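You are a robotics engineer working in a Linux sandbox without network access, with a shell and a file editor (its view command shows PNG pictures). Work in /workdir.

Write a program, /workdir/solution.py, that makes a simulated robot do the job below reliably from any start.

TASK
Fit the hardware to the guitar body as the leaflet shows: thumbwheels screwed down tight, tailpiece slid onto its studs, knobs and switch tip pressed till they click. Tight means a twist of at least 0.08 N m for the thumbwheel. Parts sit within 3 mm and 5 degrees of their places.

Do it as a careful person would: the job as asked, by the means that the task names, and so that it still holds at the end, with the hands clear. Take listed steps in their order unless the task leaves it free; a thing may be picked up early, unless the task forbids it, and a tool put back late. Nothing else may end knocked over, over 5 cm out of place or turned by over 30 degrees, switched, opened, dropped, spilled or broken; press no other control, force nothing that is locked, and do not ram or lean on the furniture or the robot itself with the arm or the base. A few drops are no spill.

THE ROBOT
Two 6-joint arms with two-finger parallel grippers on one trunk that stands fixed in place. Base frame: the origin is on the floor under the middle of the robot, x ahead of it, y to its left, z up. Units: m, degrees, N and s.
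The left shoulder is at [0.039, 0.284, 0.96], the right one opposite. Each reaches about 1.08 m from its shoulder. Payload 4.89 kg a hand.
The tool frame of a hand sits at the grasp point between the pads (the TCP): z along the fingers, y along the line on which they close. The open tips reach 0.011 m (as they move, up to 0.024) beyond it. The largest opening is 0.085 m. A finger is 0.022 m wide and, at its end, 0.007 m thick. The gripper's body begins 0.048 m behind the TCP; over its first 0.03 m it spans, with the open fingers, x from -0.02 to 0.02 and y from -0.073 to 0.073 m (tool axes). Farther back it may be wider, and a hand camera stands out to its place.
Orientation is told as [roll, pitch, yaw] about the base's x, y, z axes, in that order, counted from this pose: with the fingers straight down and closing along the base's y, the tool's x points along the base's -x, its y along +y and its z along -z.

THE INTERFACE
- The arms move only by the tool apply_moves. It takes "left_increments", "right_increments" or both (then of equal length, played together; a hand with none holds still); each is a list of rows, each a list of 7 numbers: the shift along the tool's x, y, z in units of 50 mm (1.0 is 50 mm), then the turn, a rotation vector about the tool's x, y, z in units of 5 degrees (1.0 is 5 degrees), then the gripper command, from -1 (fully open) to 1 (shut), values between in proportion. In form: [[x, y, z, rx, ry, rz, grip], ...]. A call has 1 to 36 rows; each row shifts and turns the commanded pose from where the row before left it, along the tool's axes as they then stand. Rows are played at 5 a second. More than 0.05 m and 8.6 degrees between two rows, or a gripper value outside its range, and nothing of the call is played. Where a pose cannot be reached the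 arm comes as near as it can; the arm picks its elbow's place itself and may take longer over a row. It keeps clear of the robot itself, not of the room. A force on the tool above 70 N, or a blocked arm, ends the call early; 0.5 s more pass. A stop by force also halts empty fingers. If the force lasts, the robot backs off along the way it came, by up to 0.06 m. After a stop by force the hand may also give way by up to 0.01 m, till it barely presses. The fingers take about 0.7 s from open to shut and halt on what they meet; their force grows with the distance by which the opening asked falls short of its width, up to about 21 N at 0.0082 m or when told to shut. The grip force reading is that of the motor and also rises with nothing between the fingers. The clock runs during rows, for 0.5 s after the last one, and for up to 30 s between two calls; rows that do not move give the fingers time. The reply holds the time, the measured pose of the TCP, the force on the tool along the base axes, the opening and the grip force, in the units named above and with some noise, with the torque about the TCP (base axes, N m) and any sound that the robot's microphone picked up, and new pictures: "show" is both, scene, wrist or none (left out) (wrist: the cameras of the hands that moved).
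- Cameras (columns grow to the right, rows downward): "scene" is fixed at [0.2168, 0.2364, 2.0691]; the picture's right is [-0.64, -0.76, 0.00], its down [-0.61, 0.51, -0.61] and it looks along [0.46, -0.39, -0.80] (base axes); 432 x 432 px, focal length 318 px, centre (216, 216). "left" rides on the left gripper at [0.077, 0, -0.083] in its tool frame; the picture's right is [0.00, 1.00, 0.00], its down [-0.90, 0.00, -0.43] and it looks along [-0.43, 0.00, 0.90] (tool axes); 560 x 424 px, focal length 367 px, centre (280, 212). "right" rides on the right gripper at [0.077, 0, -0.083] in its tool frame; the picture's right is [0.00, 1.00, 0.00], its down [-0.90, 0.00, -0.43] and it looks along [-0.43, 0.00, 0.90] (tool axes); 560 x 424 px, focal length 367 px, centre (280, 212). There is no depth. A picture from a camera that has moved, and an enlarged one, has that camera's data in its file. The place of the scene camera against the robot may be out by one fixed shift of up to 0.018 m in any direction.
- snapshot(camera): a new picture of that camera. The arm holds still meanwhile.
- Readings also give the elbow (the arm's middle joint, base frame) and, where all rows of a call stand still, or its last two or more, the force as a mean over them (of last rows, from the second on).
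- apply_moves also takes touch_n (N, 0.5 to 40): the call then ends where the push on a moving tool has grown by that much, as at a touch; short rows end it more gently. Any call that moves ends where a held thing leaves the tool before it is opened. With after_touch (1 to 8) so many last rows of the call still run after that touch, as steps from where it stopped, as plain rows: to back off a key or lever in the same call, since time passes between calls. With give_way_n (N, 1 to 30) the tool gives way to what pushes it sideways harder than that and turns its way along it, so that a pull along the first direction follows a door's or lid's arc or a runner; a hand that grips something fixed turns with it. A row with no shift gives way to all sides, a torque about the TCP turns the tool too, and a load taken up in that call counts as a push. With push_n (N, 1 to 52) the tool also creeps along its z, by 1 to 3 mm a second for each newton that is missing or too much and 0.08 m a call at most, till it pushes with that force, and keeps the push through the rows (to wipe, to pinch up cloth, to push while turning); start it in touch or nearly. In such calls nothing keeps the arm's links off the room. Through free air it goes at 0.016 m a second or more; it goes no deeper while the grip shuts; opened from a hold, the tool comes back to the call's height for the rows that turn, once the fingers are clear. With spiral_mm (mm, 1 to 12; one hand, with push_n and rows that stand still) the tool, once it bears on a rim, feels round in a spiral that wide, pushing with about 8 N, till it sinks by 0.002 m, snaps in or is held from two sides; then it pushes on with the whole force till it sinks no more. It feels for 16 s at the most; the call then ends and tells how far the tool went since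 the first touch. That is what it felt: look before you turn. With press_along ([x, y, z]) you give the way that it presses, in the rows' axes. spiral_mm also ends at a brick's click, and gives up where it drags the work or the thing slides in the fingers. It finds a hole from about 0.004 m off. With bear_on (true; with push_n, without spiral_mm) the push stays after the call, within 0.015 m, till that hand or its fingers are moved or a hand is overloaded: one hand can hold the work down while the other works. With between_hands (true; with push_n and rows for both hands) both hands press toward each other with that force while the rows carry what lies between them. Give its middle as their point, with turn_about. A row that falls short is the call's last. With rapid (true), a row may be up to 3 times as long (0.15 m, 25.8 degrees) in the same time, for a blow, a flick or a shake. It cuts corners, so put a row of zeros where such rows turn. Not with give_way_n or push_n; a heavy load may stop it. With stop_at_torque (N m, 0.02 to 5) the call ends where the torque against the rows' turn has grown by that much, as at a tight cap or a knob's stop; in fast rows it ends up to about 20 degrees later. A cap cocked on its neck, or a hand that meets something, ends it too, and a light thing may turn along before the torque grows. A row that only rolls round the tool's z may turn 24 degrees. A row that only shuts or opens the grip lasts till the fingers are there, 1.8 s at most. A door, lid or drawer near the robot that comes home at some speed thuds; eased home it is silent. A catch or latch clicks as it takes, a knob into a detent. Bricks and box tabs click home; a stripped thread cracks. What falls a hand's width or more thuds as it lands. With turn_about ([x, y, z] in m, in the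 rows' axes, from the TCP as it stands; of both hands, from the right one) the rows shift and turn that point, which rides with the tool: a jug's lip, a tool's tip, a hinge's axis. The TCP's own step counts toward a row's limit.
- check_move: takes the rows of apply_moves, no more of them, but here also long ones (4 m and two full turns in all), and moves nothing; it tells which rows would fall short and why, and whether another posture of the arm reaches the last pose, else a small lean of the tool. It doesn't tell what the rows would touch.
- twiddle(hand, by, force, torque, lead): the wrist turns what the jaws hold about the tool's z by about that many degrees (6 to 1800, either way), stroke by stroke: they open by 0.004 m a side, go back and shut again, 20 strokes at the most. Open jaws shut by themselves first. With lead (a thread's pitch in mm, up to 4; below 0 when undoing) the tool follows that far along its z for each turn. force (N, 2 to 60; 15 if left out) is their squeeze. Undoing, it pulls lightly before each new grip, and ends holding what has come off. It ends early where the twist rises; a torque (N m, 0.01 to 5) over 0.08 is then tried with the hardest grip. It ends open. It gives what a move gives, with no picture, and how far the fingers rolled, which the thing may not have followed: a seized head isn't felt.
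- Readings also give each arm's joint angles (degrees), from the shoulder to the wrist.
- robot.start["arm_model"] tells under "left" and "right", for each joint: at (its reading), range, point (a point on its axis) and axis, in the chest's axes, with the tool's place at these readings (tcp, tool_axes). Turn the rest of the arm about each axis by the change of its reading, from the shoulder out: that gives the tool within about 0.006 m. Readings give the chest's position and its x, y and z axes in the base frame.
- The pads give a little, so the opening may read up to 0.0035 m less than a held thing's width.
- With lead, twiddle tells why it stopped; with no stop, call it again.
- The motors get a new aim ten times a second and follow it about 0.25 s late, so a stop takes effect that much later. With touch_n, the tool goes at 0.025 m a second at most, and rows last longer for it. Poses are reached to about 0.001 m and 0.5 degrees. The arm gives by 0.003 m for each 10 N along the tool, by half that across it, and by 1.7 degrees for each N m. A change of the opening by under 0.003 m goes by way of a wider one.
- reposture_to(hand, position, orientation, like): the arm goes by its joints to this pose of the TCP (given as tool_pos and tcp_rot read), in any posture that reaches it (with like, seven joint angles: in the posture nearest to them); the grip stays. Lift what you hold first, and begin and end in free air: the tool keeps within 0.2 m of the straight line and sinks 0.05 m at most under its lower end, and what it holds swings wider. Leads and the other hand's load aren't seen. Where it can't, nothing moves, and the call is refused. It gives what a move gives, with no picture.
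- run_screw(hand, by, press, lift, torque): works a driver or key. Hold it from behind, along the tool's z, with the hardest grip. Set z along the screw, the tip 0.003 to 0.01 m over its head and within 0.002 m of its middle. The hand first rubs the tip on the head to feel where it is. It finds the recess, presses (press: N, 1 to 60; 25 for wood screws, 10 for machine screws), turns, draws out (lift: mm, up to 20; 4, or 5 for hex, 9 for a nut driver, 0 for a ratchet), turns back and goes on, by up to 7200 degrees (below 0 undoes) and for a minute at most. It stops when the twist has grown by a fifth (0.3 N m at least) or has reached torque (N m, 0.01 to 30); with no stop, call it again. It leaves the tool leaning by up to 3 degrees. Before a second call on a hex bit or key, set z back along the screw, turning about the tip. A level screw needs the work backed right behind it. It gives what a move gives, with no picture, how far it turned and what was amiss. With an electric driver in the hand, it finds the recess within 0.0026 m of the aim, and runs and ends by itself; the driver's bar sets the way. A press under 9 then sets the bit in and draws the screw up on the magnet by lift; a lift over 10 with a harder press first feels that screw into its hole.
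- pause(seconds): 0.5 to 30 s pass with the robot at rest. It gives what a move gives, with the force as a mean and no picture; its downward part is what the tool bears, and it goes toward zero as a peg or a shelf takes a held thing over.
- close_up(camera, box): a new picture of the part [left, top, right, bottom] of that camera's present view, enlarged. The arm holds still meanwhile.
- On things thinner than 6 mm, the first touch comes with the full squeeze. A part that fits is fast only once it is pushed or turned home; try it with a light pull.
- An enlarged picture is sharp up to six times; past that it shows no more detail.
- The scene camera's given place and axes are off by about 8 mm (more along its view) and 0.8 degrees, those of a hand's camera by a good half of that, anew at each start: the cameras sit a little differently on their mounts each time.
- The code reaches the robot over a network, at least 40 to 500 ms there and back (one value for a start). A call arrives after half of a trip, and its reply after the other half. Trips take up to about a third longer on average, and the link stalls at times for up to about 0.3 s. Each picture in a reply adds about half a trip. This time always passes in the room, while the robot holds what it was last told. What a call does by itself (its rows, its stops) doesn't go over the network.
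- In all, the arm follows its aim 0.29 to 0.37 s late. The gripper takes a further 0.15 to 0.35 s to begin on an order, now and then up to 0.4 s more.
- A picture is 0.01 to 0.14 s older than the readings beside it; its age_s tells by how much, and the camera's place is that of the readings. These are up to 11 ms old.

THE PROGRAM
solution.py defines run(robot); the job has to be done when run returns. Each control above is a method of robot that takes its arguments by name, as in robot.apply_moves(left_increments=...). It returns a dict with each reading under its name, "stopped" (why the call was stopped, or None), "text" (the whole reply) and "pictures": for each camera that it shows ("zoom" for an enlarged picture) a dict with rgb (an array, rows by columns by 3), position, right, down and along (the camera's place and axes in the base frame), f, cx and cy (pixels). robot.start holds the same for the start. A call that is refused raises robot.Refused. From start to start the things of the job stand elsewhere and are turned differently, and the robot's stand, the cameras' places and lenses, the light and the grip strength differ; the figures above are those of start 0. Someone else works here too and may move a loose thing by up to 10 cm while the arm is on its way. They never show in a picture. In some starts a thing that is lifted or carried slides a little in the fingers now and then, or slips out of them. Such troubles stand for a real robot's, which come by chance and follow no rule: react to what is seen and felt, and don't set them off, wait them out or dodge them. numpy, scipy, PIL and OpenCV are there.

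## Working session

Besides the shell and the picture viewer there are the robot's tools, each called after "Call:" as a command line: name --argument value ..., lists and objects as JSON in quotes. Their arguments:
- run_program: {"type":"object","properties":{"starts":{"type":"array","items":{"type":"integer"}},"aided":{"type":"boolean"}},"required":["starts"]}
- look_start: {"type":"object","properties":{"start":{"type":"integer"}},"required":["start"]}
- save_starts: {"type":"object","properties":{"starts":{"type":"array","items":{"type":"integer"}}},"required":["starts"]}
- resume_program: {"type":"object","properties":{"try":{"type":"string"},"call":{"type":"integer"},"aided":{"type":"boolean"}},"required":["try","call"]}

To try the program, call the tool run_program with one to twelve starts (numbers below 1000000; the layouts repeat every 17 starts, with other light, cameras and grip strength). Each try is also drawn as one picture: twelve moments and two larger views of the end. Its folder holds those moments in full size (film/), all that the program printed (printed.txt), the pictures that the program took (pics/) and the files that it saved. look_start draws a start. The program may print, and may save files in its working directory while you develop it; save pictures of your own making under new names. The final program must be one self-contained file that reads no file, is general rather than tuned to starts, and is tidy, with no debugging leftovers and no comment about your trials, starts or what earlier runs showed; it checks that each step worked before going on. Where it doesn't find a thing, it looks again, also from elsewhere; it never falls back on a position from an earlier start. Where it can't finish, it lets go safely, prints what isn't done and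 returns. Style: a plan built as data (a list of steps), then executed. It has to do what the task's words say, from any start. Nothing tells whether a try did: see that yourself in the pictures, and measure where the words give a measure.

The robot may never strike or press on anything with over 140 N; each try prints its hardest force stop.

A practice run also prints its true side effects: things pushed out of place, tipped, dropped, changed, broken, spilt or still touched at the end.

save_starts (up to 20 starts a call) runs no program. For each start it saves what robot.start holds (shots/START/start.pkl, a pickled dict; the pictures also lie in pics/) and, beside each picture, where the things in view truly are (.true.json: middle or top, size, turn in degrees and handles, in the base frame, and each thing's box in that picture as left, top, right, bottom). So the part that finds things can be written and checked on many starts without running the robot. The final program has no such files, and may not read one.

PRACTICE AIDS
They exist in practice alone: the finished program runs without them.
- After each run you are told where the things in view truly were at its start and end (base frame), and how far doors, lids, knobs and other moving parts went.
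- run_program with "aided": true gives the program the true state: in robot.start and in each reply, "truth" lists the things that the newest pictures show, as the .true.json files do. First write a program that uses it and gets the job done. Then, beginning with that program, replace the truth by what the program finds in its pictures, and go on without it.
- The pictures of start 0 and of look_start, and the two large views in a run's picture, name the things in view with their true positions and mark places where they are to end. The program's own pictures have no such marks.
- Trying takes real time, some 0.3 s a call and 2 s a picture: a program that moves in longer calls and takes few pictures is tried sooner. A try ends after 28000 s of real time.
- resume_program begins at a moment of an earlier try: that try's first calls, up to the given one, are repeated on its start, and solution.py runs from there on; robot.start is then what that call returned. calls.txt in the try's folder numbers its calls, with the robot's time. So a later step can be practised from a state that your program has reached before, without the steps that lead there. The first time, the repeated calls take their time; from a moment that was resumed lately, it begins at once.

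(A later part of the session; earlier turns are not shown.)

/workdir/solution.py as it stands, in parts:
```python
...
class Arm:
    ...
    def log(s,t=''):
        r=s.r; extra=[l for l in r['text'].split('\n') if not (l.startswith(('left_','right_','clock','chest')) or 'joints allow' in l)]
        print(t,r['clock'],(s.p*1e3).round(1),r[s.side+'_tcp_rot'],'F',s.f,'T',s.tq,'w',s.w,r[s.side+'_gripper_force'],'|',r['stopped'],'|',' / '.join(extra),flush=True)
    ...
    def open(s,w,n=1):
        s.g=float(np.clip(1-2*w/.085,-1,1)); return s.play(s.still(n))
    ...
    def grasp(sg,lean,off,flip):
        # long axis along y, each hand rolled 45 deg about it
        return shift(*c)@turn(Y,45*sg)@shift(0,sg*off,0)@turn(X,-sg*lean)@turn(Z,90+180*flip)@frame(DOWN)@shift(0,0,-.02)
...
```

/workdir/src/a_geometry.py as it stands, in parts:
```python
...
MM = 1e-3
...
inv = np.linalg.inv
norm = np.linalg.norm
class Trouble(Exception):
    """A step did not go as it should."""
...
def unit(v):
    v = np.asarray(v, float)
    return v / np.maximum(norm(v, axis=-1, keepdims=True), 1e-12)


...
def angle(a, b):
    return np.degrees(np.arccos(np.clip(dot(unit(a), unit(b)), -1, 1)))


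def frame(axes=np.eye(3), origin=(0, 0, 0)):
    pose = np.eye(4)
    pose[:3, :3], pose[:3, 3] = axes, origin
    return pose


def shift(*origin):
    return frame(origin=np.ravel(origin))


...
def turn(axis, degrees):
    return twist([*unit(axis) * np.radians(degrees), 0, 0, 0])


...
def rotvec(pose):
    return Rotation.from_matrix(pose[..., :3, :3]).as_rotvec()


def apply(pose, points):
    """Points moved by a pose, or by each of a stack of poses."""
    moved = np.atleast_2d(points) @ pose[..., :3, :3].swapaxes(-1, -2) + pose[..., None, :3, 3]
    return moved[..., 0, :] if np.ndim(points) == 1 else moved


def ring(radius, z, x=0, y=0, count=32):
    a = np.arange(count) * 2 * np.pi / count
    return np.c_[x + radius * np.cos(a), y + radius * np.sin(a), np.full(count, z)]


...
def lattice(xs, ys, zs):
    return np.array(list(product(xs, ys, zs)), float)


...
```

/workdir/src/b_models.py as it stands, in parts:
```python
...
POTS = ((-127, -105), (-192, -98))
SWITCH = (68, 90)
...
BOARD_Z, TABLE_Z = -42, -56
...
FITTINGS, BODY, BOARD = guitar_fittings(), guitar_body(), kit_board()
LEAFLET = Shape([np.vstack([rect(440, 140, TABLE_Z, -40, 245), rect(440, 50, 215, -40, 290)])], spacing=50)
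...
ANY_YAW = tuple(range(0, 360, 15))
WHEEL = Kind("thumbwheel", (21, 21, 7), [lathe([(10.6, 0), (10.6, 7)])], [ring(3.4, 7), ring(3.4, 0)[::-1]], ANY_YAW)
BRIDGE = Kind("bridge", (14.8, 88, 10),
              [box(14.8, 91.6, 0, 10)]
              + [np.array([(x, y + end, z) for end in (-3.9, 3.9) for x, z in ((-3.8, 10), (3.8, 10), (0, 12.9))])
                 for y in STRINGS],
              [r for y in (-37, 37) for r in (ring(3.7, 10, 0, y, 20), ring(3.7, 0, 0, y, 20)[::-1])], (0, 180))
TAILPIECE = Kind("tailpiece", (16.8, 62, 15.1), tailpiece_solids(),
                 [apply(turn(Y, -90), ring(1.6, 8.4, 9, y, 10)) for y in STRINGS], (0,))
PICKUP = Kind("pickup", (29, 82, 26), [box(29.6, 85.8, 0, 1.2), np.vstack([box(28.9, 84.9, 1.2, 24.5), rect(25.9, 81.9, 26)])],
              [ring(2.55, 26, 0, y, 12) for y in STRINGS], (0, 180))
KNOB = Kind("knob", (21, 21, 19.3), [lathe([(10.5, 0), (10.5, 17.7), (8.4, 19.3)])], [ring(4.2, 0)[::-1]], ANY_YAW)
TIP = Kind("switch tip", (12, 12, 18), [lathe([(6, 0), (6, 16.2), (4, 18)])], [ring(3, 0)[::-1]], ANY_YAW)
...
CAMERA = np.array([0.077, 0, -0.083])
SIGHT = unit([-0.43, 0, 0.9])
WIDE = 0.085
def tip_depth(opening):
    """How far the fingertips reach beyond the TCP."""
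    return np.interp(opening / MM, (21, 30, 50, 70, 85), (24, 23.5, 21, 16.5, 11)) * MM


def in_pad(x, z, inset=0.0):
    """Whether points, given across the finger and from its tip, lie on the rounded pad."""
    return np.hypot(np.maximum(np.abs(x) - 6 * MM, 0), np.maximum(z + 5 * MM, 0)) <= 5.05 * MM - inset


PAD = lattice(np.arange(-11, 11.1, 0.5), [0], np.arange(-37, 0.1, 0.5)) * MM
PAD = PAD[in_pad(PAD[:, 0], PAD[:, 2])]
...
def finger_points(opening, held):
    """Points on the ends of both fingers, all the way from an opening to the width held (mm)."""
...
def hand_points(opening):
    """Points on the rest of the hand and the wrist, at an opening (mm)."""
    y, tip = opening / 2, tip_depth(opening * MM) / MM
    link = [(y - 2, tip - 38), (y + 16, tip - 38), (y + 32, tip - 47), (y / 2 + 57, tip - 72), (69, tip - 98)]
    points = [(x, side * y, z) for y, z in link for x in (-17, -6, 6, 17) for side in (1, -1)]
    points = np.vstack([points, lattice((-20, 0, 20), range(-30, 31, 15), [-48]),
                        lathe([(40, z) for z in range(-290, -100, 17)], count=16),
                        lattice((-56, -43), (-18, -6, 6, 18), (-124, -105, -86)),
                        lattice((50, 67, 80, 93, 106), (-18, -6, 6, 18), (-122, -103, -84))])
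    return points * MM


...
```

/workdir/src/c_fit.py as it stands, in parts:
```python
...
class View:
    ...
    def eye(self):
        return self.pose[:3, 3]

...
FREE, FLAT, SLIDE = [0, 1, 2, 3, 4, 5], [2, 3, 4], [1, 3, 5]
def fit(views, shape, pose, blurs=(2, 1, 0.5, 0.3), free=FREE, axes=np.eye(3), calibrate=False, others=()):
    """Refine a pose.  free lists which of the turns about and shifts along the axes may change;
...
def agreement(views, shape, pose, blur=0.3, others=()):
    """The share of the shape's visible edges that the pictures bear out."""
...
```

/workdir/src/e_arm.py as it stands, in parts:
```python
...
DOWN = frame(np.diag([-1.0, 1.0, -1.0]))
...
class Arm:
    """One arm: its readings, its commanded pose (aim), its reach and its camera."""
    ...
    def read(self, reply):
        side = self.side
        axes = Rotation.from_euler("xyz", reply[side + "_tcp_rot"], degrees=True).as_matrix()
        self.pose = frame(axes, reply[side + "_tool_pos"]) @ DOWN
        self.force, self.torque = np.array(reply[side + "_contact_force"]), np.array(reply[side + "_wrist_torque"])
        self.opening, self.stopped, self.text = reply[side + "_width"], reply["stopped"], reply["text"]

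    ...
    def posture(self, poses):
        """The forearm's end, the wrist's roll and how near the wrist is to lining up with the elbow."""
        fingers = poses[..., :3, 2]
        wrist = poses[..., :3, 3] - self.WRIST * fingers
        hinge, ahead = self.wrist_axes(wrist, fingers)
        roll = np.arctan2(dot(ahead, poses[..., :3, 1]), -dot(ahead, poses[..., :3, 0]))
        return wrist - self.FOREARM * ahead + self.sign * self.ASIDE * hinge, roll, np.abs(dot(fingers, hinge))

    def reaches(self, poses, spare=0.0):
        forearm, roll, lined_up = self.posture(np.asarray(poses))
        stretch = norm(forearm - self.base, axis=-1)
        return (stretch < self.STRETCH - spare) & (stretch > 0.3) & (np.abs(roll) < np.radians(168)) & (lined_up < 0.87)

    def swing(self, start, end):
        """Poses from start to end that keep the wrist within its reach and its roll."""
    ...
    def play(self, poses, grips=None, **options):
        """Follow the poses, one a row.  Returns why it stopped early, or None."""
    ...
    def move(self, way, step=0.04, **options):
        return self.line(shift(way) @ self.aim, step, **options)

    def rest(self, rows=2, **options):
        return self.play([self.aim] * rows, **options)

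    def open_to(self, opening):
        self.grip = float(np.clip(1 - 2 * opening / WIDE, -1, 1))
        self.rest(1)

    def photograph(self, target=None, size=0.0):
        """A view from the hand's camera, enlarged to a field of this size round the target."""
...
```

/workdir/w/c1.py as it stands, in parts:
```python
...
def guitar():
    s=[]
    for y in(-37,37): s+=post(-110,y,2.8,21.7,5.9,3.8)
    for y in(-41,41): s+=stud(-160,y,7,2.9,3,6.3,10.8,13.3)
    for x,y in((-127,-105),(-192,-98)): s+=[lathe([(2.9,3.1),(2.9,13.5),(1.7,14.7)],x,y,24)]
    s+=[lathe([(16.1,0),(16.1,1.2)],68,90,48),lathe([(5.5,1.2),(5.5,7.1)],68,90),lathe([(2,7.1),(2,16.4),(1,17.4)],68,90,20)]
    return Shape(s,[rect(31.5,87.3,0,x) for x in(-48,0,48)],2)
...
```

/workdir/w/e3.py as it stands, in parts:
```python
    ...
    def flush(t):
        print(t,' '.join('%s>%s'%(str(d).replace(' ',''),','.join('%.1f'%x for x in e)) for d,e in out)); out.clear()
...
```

```bash
cd /workdir/src; python3 - <<'E'
s=open('b_models.py').read()
s=s.replace("""                        lattice((50, 67, 80, 93, 106), (-18, -6, 6, 18), (-122, -103, -84))])""",
"""                        [(x, y, z) for x, z in ((53, -115), (68, -97), (82, -91), (95, -85), (105, -108))
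                         for y in (-16, -5, 5, 16)]])""")
open('b_models.py','w').write(s)
E
cat > f_plan.py <<'E'


# ------------------------------------------------------------------ relief

class Relief:
    """The height of what stands on the table, on a grid of millimetres."""

    def __init__(self, guitar, things):
        self.corner = guitar[:2, 3] - (0.5, 0.8)
        self.height = np.full((1000, 1600), guitar[2, 3] + TABLE_Z * MM, np.float32)
        for shape, pose in things:
            self.add(shape, pose)
        self.tight = cv2.dilate(self.height, cv2.getStructuringElement(cv2.MORPH_ELLIPSE, (3, 3)))
        self.loose = cv2.dilate(self.height, np.ones((11, 11)))
        self.wide = cv2.dilate(np.minimum(self.height, np.float32(guitar[2, 3] + 0.03)), np.ones((61, 61)))

    def add(self, shape, pose):
        for corners, planes in zip(shape.solids, shape.planes):
            cells = self.cells(apply(pose, corners))
            window = tuple(slice(c.min(), c.max() + 1) for c in cells)
            x, y = (g * MM + c for g, c in zip(np.ogrid[window], self.corner))
            top, bottom = np.inf, -np.inf
            for a, b, c, d in planes @ inv(pose):
                level = -(a * x + b * y + d) / (c if abs(c) > 1e-6 else 1e-6)
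                top, bottom = (np.minimum(top, level), bottom) if c > -1e-6 else (top, np.maximum(bottom, level))
            self.height[window] = np.maximum(self.height[window], np.where(top >= bottom, top, 0))

    def cells(self, points):
        return tuple(np.rint((points[..., k] - self.corner[k]) / MM).astype(int).clip(0, size - 1)
                     for k, size in enumerate(self.height.shape))

    def gap(self, points, layer):
        """How high the lowest of each set of points is over a layer of the relief."""
        return (points[..., 2] - layer[self.cells(points)]).min(-1)

    def admits(self, arm, tools, opening, held, spare=0.0):
        """Which of the tool poses the arm reaches without touching anything."""
        tools = np.reshape(tools, (-1, 4, 4))
        good = arm.reaches(tools, spare)
        opening, held = round(opening / MM), round(held / MM)
        for points, layer, margin in ((hand_points(opening), self.loose, 7 * MM),
                                      (finger_points(opening, held), self.tight, 1.2 * MM)):
            good[good] = self.gap(apply(tools[good], points), layer) > margin
        forearm = arm.posture(tools[good])[0][:, None] + np.vstack([ring(0.05, -0.04, count=12), [0, 0, -0.065]])
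        good[good] = self.gap(forearm, self.loose) > 0.01
        return good


# ------------------------------------------------------------------ grasps

@dataclass
class Grasp:
    """The tool's pose in a part's frame, the width held, and how poor a hold it is."""
    tool: np.ndarray
    width: float
    cost: float = 0.0


def sides(kind, up):
    """The pairs (closing line, upward direction), in its frame, by which a part lying so can be held."""
    axis = np.abs(up).argmax()
    top = np.eye(3)[axis] * np.sign(up[axis])
    if not kind.round:
        return [(sign * np.eye(3)[k], top) for k in (0, 2) if k != axis for sign in (1, -1)]
    if axis == 2:
        return [(turn(Z, yaw)[:3, 0], top) for yaw in ANY_YAW]
    top = unit(up * [1, 1, 0])
    return [(sign * np.cross(top, Z), top) for sign in (1, -1)]


@lru_cache(None)
def pad_places(length, height, lying):
    """Where the fingertip may lie on a side of that half length and half height:
    (lean, along, up, cost).  A round part touches the pad along a line."""
    places = []
    if lying:
        bites, offsets = np.arange(3, 9.1, 1.5), np.arange(-8, 9, 2)
    else:
        bites = np.unique(np.minimum([4, 5.5, 7, 8.5, 10, 13], 2 * height / MM - 1.5))
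        offsets = [o for o in (0, -8, 8, -14, 14, -20, 20, -28, 28) if abs(o) <= max(length / MM - 10, 0)]
    for lean in (0, 8, -8, 16, -16, 24, -24, 32, -32, 40, -40, 45, -45, 50, -50):
        pad = apply(turn(Y, 180 - lean), PAD)[:, ::2]
        inner = in_pad(PAD[:, 0], PAD[:, 2], 1.2 * MM)
        for bite, offset in product(np.multiply(bites, MM), np.multiply(offsets, MM)):
            rise = height - bite - pad[:, 1].min()
            level = inner & (np.abs(pad[:, 1] + rise) <= height + 0.3 * MM)
            if not level.any():
                continue
            along = offset - pad[level, 0].mean()
            touch = pad[level & (np.abs(pad[:, 0] + along) <= length + 0.3 * MM)]
            if len(touch) > 3 and norm(touch.std(0)) > 0.9 * MM:
                cost = (lean / 30) ** 2 + 5 * MM / bite + 2 * MM / norm(touch.std(0)) + abs(offset) / 0.02
                places.append((lean, along, rise, cost))
    return places


def grasps(kind, up):
    """The ways to hold a part that lies with that direction of its frame upward, best first."""
    found = []
    for closing, top in sides(kind, up):
        along = np.cross(closing, top)
        length, height, width = (np.abs(v) @ kind.half for v in (along, top, closing))
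        if kind.round:
            length, height, width = abs(along[2]) * kind.half[2], abs(top[2]) * kind.half[2], kind.half[0]
        for lean, x, z, cost in pad_places(round(length, 5), round(height, 5), kind.round and height < MM):
            tool = frame(np.c_[along, closing, top]) @ shift(x, 0, z) @ turn(Y, 180 - lean)
            found.append(Grasp(tool @ shift(-tip_depth(2 * width) * Z), 2 * width, cost))
    return sorted(found, key=lambda grasp: grasp.cost)
E
cat > ../w/dev.py <<'E'


# ---- development hooks
import pickle as _pk, time as _tm, os as _os, sys as _sys
np.set_printoptions(precision=2,suppress=True,linewidth=200)
_PICS=[]; _N=[0]
class _Spy:
    def __init__(s,robot): s._r=robot; s.start=robot.start; s.Refused=robot.Refused; s.last=dict(robot.start); s.log=open('spy.txt','w')
    def __getattr__(s,name):
        f=getattr(s._r,name)
        def call(**kw):
            r=f(**kw); _N[0]+=1
            if 'left_tool_pos' in r: s.last=r
            if 'truth' in r: s.truth=r['truth']
            who=_sys._getframe(1); names=[]
            while who and len(names)<5: names.append(who.f_code.co_name); who=who.f_back
            line='#%d %s %s '%(_N[0],r.get('clock'),'<'.join(names[1:4]))
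            if name=='apply_moves':
                for side in('left','right'):
                    if side+'_increments' in kw:
                        line+='%s n%d %s %s F%s T%s w%.1f '%(side[0],len(kw[side+'_increments']),(np.array(r[side+'_tool_pos'])*1e3).round(1),r[side+'_tcp_rot'],r[side+'_contact_force'],r[side+'_wrist_torque'],r[side+'_width']*1e3)
                line+=str({k:(np.round(v,3).tolist() if k!='give' else v) for k,v in kw.items() if 'incre' not in k} or '')
                line+=' | '+' / '.join(l for l in r['text'].split('\n') if not (l.startswith(('left_','right_','clock','chest')) or 'joints allow' in l))
            else: line+=name+' '+str(kw.get('camera',''))
            for cam,p in r.get('pictures',{}).items():
                side=kw.get('camera',cam); d=dict(p,side=side,call=_N[0],name='<'.join(names[1:4]),truth=r.get('truth'))
                if side!='scene': d.update({k:s.last[side+'_'+k] for k in('tool_pos','tcp_rot','width')})
                d['rgb']=cv2.imencode('.png',d['rgb'])[1]; _PICS.append(d); line+=' pic%d'%(len(_PICS)-1)
            s.log.write(line+'\n'); s.log.flush()
            return r
        return call
def _note(*a):
    _SPY.log.write('    >> '+' '.join(str(x) for x in a)+'\n'); _SPY.log.flush()
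def _show(T): return '%s r%s'%((T[:3,3]*1e3).round(1),np.degrees(rotvec(T)).round(1))
_run=run
def run(robot):
    global _SPY
    _SPY=_Spy(robot); t0=_tm.time(); c0=_tm.process_time()
    try: _run(_SPY)
    finally:
        _pk.dump(_PICS,open('pics.pkl','wb')); print('real %.0f cpu %.0f sim %s pics %d'%(_tm.time()-t0,_tm.process_time()-c0,_SPY.last['clock'],len(_PICS)))
E
cat > ../w/m1.py <<'E'
def travel(arm,relief,goal):
    pts=np.vstack([finger_points(round(arm.opening/MM),round(arm.opening/MM))[::7],hand_points(round(arm.opening/MM))]+([] if arm.load is None else [arm.load]))
    path=np.array([arm.aim]+arm.swing(arm.aim,goal))
    lift=np.maximum(0.015-relief.gap(apply(path,pts),relief.wide),0)
    lift=np.maximum(lift,np.maximum(np.r_[lift[1:],0],np.r_[0,lift[:-1]])*(np.arange(len(lift))%(len(lift)-1)>0))
    path[:,2,3]+=lift
    return arm.play(list(path[0 if lift[0]>0 else 1:])+[goal,goal])
def viewpoints(arm,relief,target,distance,leans=(0,15,30)):
    away=unit((target-arm.base)*[1,1,0]); out=[]
    for lean,yaw in product(leans,range(0,360,15)):
        R=turn(np.cross(away,Z),lean)@turn(Z,yaw)@DOWN
        out.append(shift(target)@R@shift(-CAMERA-distance*SIGHT))
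    out=np.array(out); return out[relief.admits(arm,out,WIDE,WIDE)&(relief.gap(apply(out,finger_points(85,85)[::7]),relief.wide)>.012)]
def look(arm,relief,target,size,seen,tilt=28,distance=.2,leans=(0,15,30)):
    T=viewpoints(arm,relief,target,distance,leans); d=T[:,:3,:3]@SIGHT
    cost=np.abs(angle(d,-Z)-tilt)/10+np.abs(arm.posture(T)[1]-arm.posture(arm.aim)[1])*.6+angle(T[:,:3,2],arm.aim[:3,2])/100
    for v in seen: cost+=np.maximum(45-angle(d,target-v.eye),0)/6
    if arm.load is None: arm.grip=-1.
    travel(arm,relief,T[cost.argmin()]); return arm.photograph(target if size else None,size)
def run(robot):
    A={s:Arm(robot,s) for s in('left','right')}; TR=robot.start['truth']; print({k:v for k,v in _os.environ.items() if 'THREAD' in k},cv2.getNumThreads())
    w=max([t for t in TR if t['name']=='thumbwheel'],key=lambda t:t['centre'][1])['centre']
    g=shift(w[0]+.18,w[1]+.213,.796)@turn(Z,-90); g0=g
    things={}
    for i,t in enumerate(TR):
        k={'pickup':PICKUP,'bridge':BRIDGE,'tailpiece':TAILPIECE,'knob':KNOB,'tip':TIP,'thumbwheel':WHEEL}.get(t['name'].split()[-1])
        if k: things[t['name']+('2' if t['name'] in things else '')]=[k,shift(t['centre'])@turn(Z,t['yaw'])]
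    def relief(but=None): return Relief(g,[(s,g) for s in(FITTINGS,BODY,BOARD,LEAFLET)]+[(k.shape,p) for n,(k,p) in things.items() if n!=but])
    R=relief(); park=lambda a:travel(a,relief(),shift(.5,.42*a.sign,1.0)@DOWN)
    V=[]
    for s in('right','left'):
        park(A['left' if s=='right' else 'right']); a=A[s]; seen=[]
        for tilt in(5,50,45,35,30): seen.append(look(a,R,apply(g,np.array([-.06,0,0])),0,seen,tilt,.2,(0,15,30,45)))
        g=fit(seen,FITTINGS,g,(3,3,2,2,1,1,.5,.3,.3),[2,3,4,5],calibrate=True); a.camera.calibrated=True; V+=seen; print(s,_show(inv(g0)@g),agreement(seen,FITTINGS,g))
    g=fit(V,FITTINGS,g,(.5,.3,.3),[2,3,4,5],calibrate=True); print(_show(inv(g0)@g))
    last=[A['left']]
    def use(a):
        if last[0] is not a: park(last[0])
        last[0]=a
    def measure(a,n,free=FREE):
        k,p=things[n]; seen=[]; R=relief()
        for i in range(2): seen.append(look(a,R,p[:3,3],2.4*k.radius+.015,seen))
        oth=[(FITTINGS,g),(BODY,g)]
        p=fit(seen,k.shape,p,(2,2,1,.5,.3),free,others=oth); things[n][1]=p; _note(n,'in guitar',_show(inv(g)@p),'tilt',angle(p[:3,2],Z).round(1),'score',agreement(seen,k.shape,p,others=oth)); return p
    def bring(s,n,x,y,z,off=(0,0),above=.03,gap=.006):
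        a=A[s]; use(a); k=things[n][0]; p=measure(a,n,[2,3,4,5]); R=relief(n)
        Q=np.array([g@shift(x*MM,y*MM,z*MM+k.half[2])@turn(Z,yaw) for yaw in k.yaws])
        for G in grasps(k,p[2,:3]):
            if R.admits(a,p@G.tool,G.width+2*gap,G.width)[0]:
                T=Q@G.tool; ok=R.admits(a,T,G.width+.006,G.width,.005)&a.reaches(shift(0,0,.04)@T)
                if ok.any(): break
        else: raise Trouble('no grasp')
        T=T[ok]; i=np.abs(a.posture(T)[1]).argmin(); Qs=Q[ok][i]; _note(n,'grasp',_show(G.tool),G.cost,'lean',angle(G.tool[:3,2],-Z))
        T=p@G.tool; a.open_to(G.width+2*gap); travel(a,relief(),shift(0,0,.04)@T); a.photograph(p[:3,3],2.4*k.radius+.015)
        a.line(shift(0,0,.015)@T); a.line(T,touch_n=4); a.rest(); a.open_to(0); a.rest()
        H=inv(a.pose)@p; H[1,3]=0; a.load=apply(H,k.shape.corners); a.move(.03*Z)
        R=relief(n); travel(a,R,shift(off[0]*MM,off[1]*MM,above)@Qs@inv(H))
        v=a.photograph(apply(a.pose,H[:3,3]),2.4*k.radius+.015)
        q=fit([v],k.shape,a.pose@H,(1,1,.5,.3),SLIDE,a.pose[:3,:3]); _note('in hand change',((inv(a.pose)@q-H)[:3,3]*1e3).round(2),np.degrees(rotvec(inv(a.pose)@q@inv(H))).round(1),agreement([v],k.shape,q))
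        def rel(t): _note(t,_show(inv(Qs)@a.pose@H),'world',((a.pose@H-Qs)[:3,3]*1e3).round(1))
        return a,k,Qs,H,G,rel
    def spiral(a,F,mm,d=-Z): return a.rest(3,push_n=F,spiral_mm=mm,press_along=[float(x) for x in a.aim[:3,:3].T@d])
    def release(a,n,Q,G):
        a.open_to(G.width+.007); a.load=None; a.move(.04*Z); things[n][1]=Q; measure(a,n)
    TEST(locals())
E
cat > ../w/t1.py <<'E'
def TEST(L):
    globals().update(L)
    for n,x,off in(('silver pickup',-48,(2,-1.5)),('black pickup',0,(0,0))):
        a,k,Q,H,G,rel=bring('left',n,x,0,-14,off)
        a.move(-.032*Z,touch_n=3); a.rest(); rel('touch')
        if off[0]: spiral(a,12,5); rel('spiral')
        a.move(-.016*Z,touch_n=8); a.rest(); rel('down'); release(a,n,Q,G)
    for n,(x,y),z,off in(('dome knob',POTS[0],3.5,(1.5,1.5)),('dome knob2',POTS[1],3.5,(0,0)),('switch tip',SWITCH,7.5,(1.5,-1.5))):
        a,k,Q,H,G,rel=bring('right',n,x,y,z,off)
        a.move(-.03*Z,touch_n=3); a.rest(); rel('touch')
        if off[0]: spiral(a,10,4); rel('spiral')
        for i in range(7):
            a.move(-.0015*Z); a.rest(); rel('press')
            if a.force[2]>30: break
        release(a,n,Q,G)
    n='tailpiece'; a,k,Q,H,G,rel=bring('right',n,-160,0,2,(0,22))
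    a.move(-.036*Z,touch_n=6); a.rest(); rel('touch'); a.photograph(Q[:3,3],.13)
    a.move((.002-a.force[2]*.0001)*Z); a.rest(); rel('lifted')
    a.move(-.024*Y,touch_n=5); a.rest(); rel('slid'); a.photograph(Q[:3,3],.13)
    for i in range(4):
        a.move(-.001*Y); a.rest(); rel('press')
    release(a,n,Q,G)
E
cd ..; cat src/a_geometry.py src/b_models.py src/c_fit.py src/e_arm.py src/f_plan.py w/m1.py w/t1.py w/dev.py > solution.py
python3 - <<'E'
import time
exec(open('/workdir/solution.py').read())
for k in(WHEEL,BRIDGE,TAILPIECE,PICKUP,KNOB,TIP):
    for up in(Z,X):
        t=time.time(); G=grasps(k,up); print(k.name,up,len(G),round(time.time()-t,2),G and (_show(G[0].tool),G[0].cost,G[0].width))
g=shift(.835,0,.796)@turn(Z,-90); t=time.time(); R=Relief(g,[(s,g) for s in(FITTINGS,BODY,BOARD,LEAFLET)]); print(time.time()-t)
cv2.imwrite('/workdir/w/v0.png',np.clip((R.height-.73)*2500,0,255)[::-2,::-2].astype(np.uint8))
E
```

```text
thumbwheel [0. 0. 1.] 504 0.03 ('[ 0.  0. 22.] r[127.3 127.3  -0. ]', np.float64(2.458284247573876), np.float64(0.021))
thumbwheel [1. 0. 0.] 1150 0.08 ('[15.  0. -0.] r[ 127.3   -0.  -127.3]', np.float64(1.4813756553281068), np.float64(0.021))
bridge [0. 0. 1.] 1080 0.1 ('[ 0.   0.  20.5] r[127.3 127.3  -0. ]', np.float64(0.9292094097700181), np.float64(0.0148))
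bridge [1. 0. 0.] 1620 0.18 ('[18.4 -0.   0. ] r[ 69.3 -69.3 -69.3]', np.float64(0.6924739368468135), np.float64(0.01))
tailpiece [0. 0. 1.] 1260 0.13 ('[ 0.   0.  18.6] r[127.3 127.3  -0. ]', np.float64(0.6924739368468135), np.float64(0.016800000000000002))
tailpiece [1. 0. 0.] 1260 0.1 ('[19.4 -0.   0. ] r[ 69.3 -69.3 -69.3]', np.float64(0.6924739368468135), np.float64(0.0151))
pickup [0. 0. 1.] 1620 0.19 ('[ 0.   0.  23.6] r[127.3 127.3  -0. ]', np.float64(0.6924739368468135), np.float64(0.029))
pickup [1. 0. 0.] 1620 0.14 ('[25.2 -0.   0. ] r[ 69.3 -69.3 -69.3]', np.float64(0.6924739368468135), np.float64(0.026000000000000002))
knob [0. 0. 1.] 1944 0.11 ('[ 0.   0.  20.7] r[127.3 127.3  -0. ]', np.float64(0.9624674794270768), np.float64(0.021))
knob [1. 0. 0.] 1350 0.13 ('[15.  0. -0.] r[ 127.3   -0.  -127.3]', np.float64(0.9109648822110109), np.float64(0.021))
switch tip [0. 0. 1.] 1944 0.11 ('[ 0.  0. 20.] r[127.3 127.3  -0. ]', np.float64(0.9624674794270768), np.float64(0.012))
switch tip [1. 0. 0.] 1350 0.1 ('[15.  0. -0.] r[ 127.3   -0.  -127.3]', np.float64(0.9301898801882331), np.float64(0.012))
0.07009387016296387
```

View /workdir/w/v0.png

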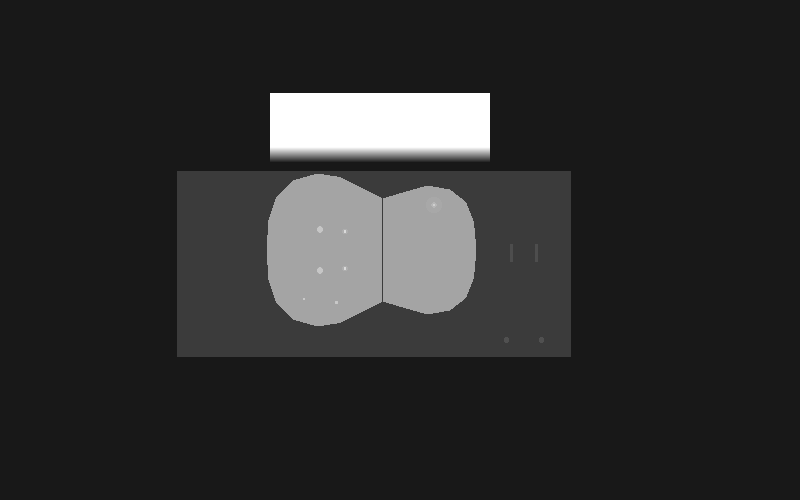

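Call:
run_program --starts '[6]' --aided true

```text
start 6: the program ran to its end; ended at 406 s after 224 calls; force stops 0; side effects: none; picture: runs/013_start6/film.png
truly, at the start (base frame, m): cream pickup middle [0.633, 0.199, 0.767], turned 28.0 degrees; black pickup middle [0.661, 0.495, 0.753], turned -112.0 degrees; silver pickup middle [0.778, 0.422, 0.767], turned -152.0 degrees; saddle bridge middle [0.84, -0.178, 0.761], turned -89.0 degrees; tailpiece middle [0.759, -0.328, 0.761], turned 178.0 degrees; thumbwheel middle [0.655, -0.205, 0.765], turned -90.0 degrees; thumbwheel middle [0.655, -0.275, 0.765], turned -90.0 degrees; dome knob middle [0.645, -0.161, 0.763], turned 57.0 degrees; dome knob middle [0.655, -0.015, 0.763], turned 88.0 degrees; switch tip middle [0.819, -0.323, 0.763], turned -70.0 degrees; guitar body middle [0.835, 0.065, 0.786], turned -90.0 degrees; blue kit board middle [0.805, 0.06, 0.753], turned -90.0 degrees
truly, at the end (base frame, m): cream pickup middle [0.633, 0.199, 0.767], turned 28.0 degrees; black pickup middle [0.835, 0.008, 0.795], turned 90.0 degrees; silver pickup middle [0.835, 0.056, 0.795], turned 90.0 degrees; saddle bridge middle [0.84, -0.178, 0.761], turned -89.0 degrees; tailpiece middle [0.835, 0.168, 0.804], turned -90.0 degrees; dome knob middle [0.73, 0.135, 0.809], turned 120.0 degrees; dome knob middle [0.737, 0.2, 0.809], turned 120.0 degrees; guitar body middle [0.835, 0.065, 0.786], turned -90.0 degrees; blue kit board middle [0.805, 0.06, 0.753], turned -90.0 degrees; guitar leaflet middle [1.125, 0.051, 0.873], turned -85.0 degrees
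{'OPENBLAS_NUM_THREADS': '1', 'OMP_NUM_THREADS': '1'} 2
right [ 0.1  0.1 -0.4] r[ 0.   0.  -0.1] 0.46689695365414324
left [ 0.2 -0.3  0.1] r[ 0.   0.  -0.3] 0.41780648186511005
[ 0.2 -0.1 -0. ] r[ 0.   0.  -0.2]
real 439 cpu 9 sim 405.5 pics 48
```

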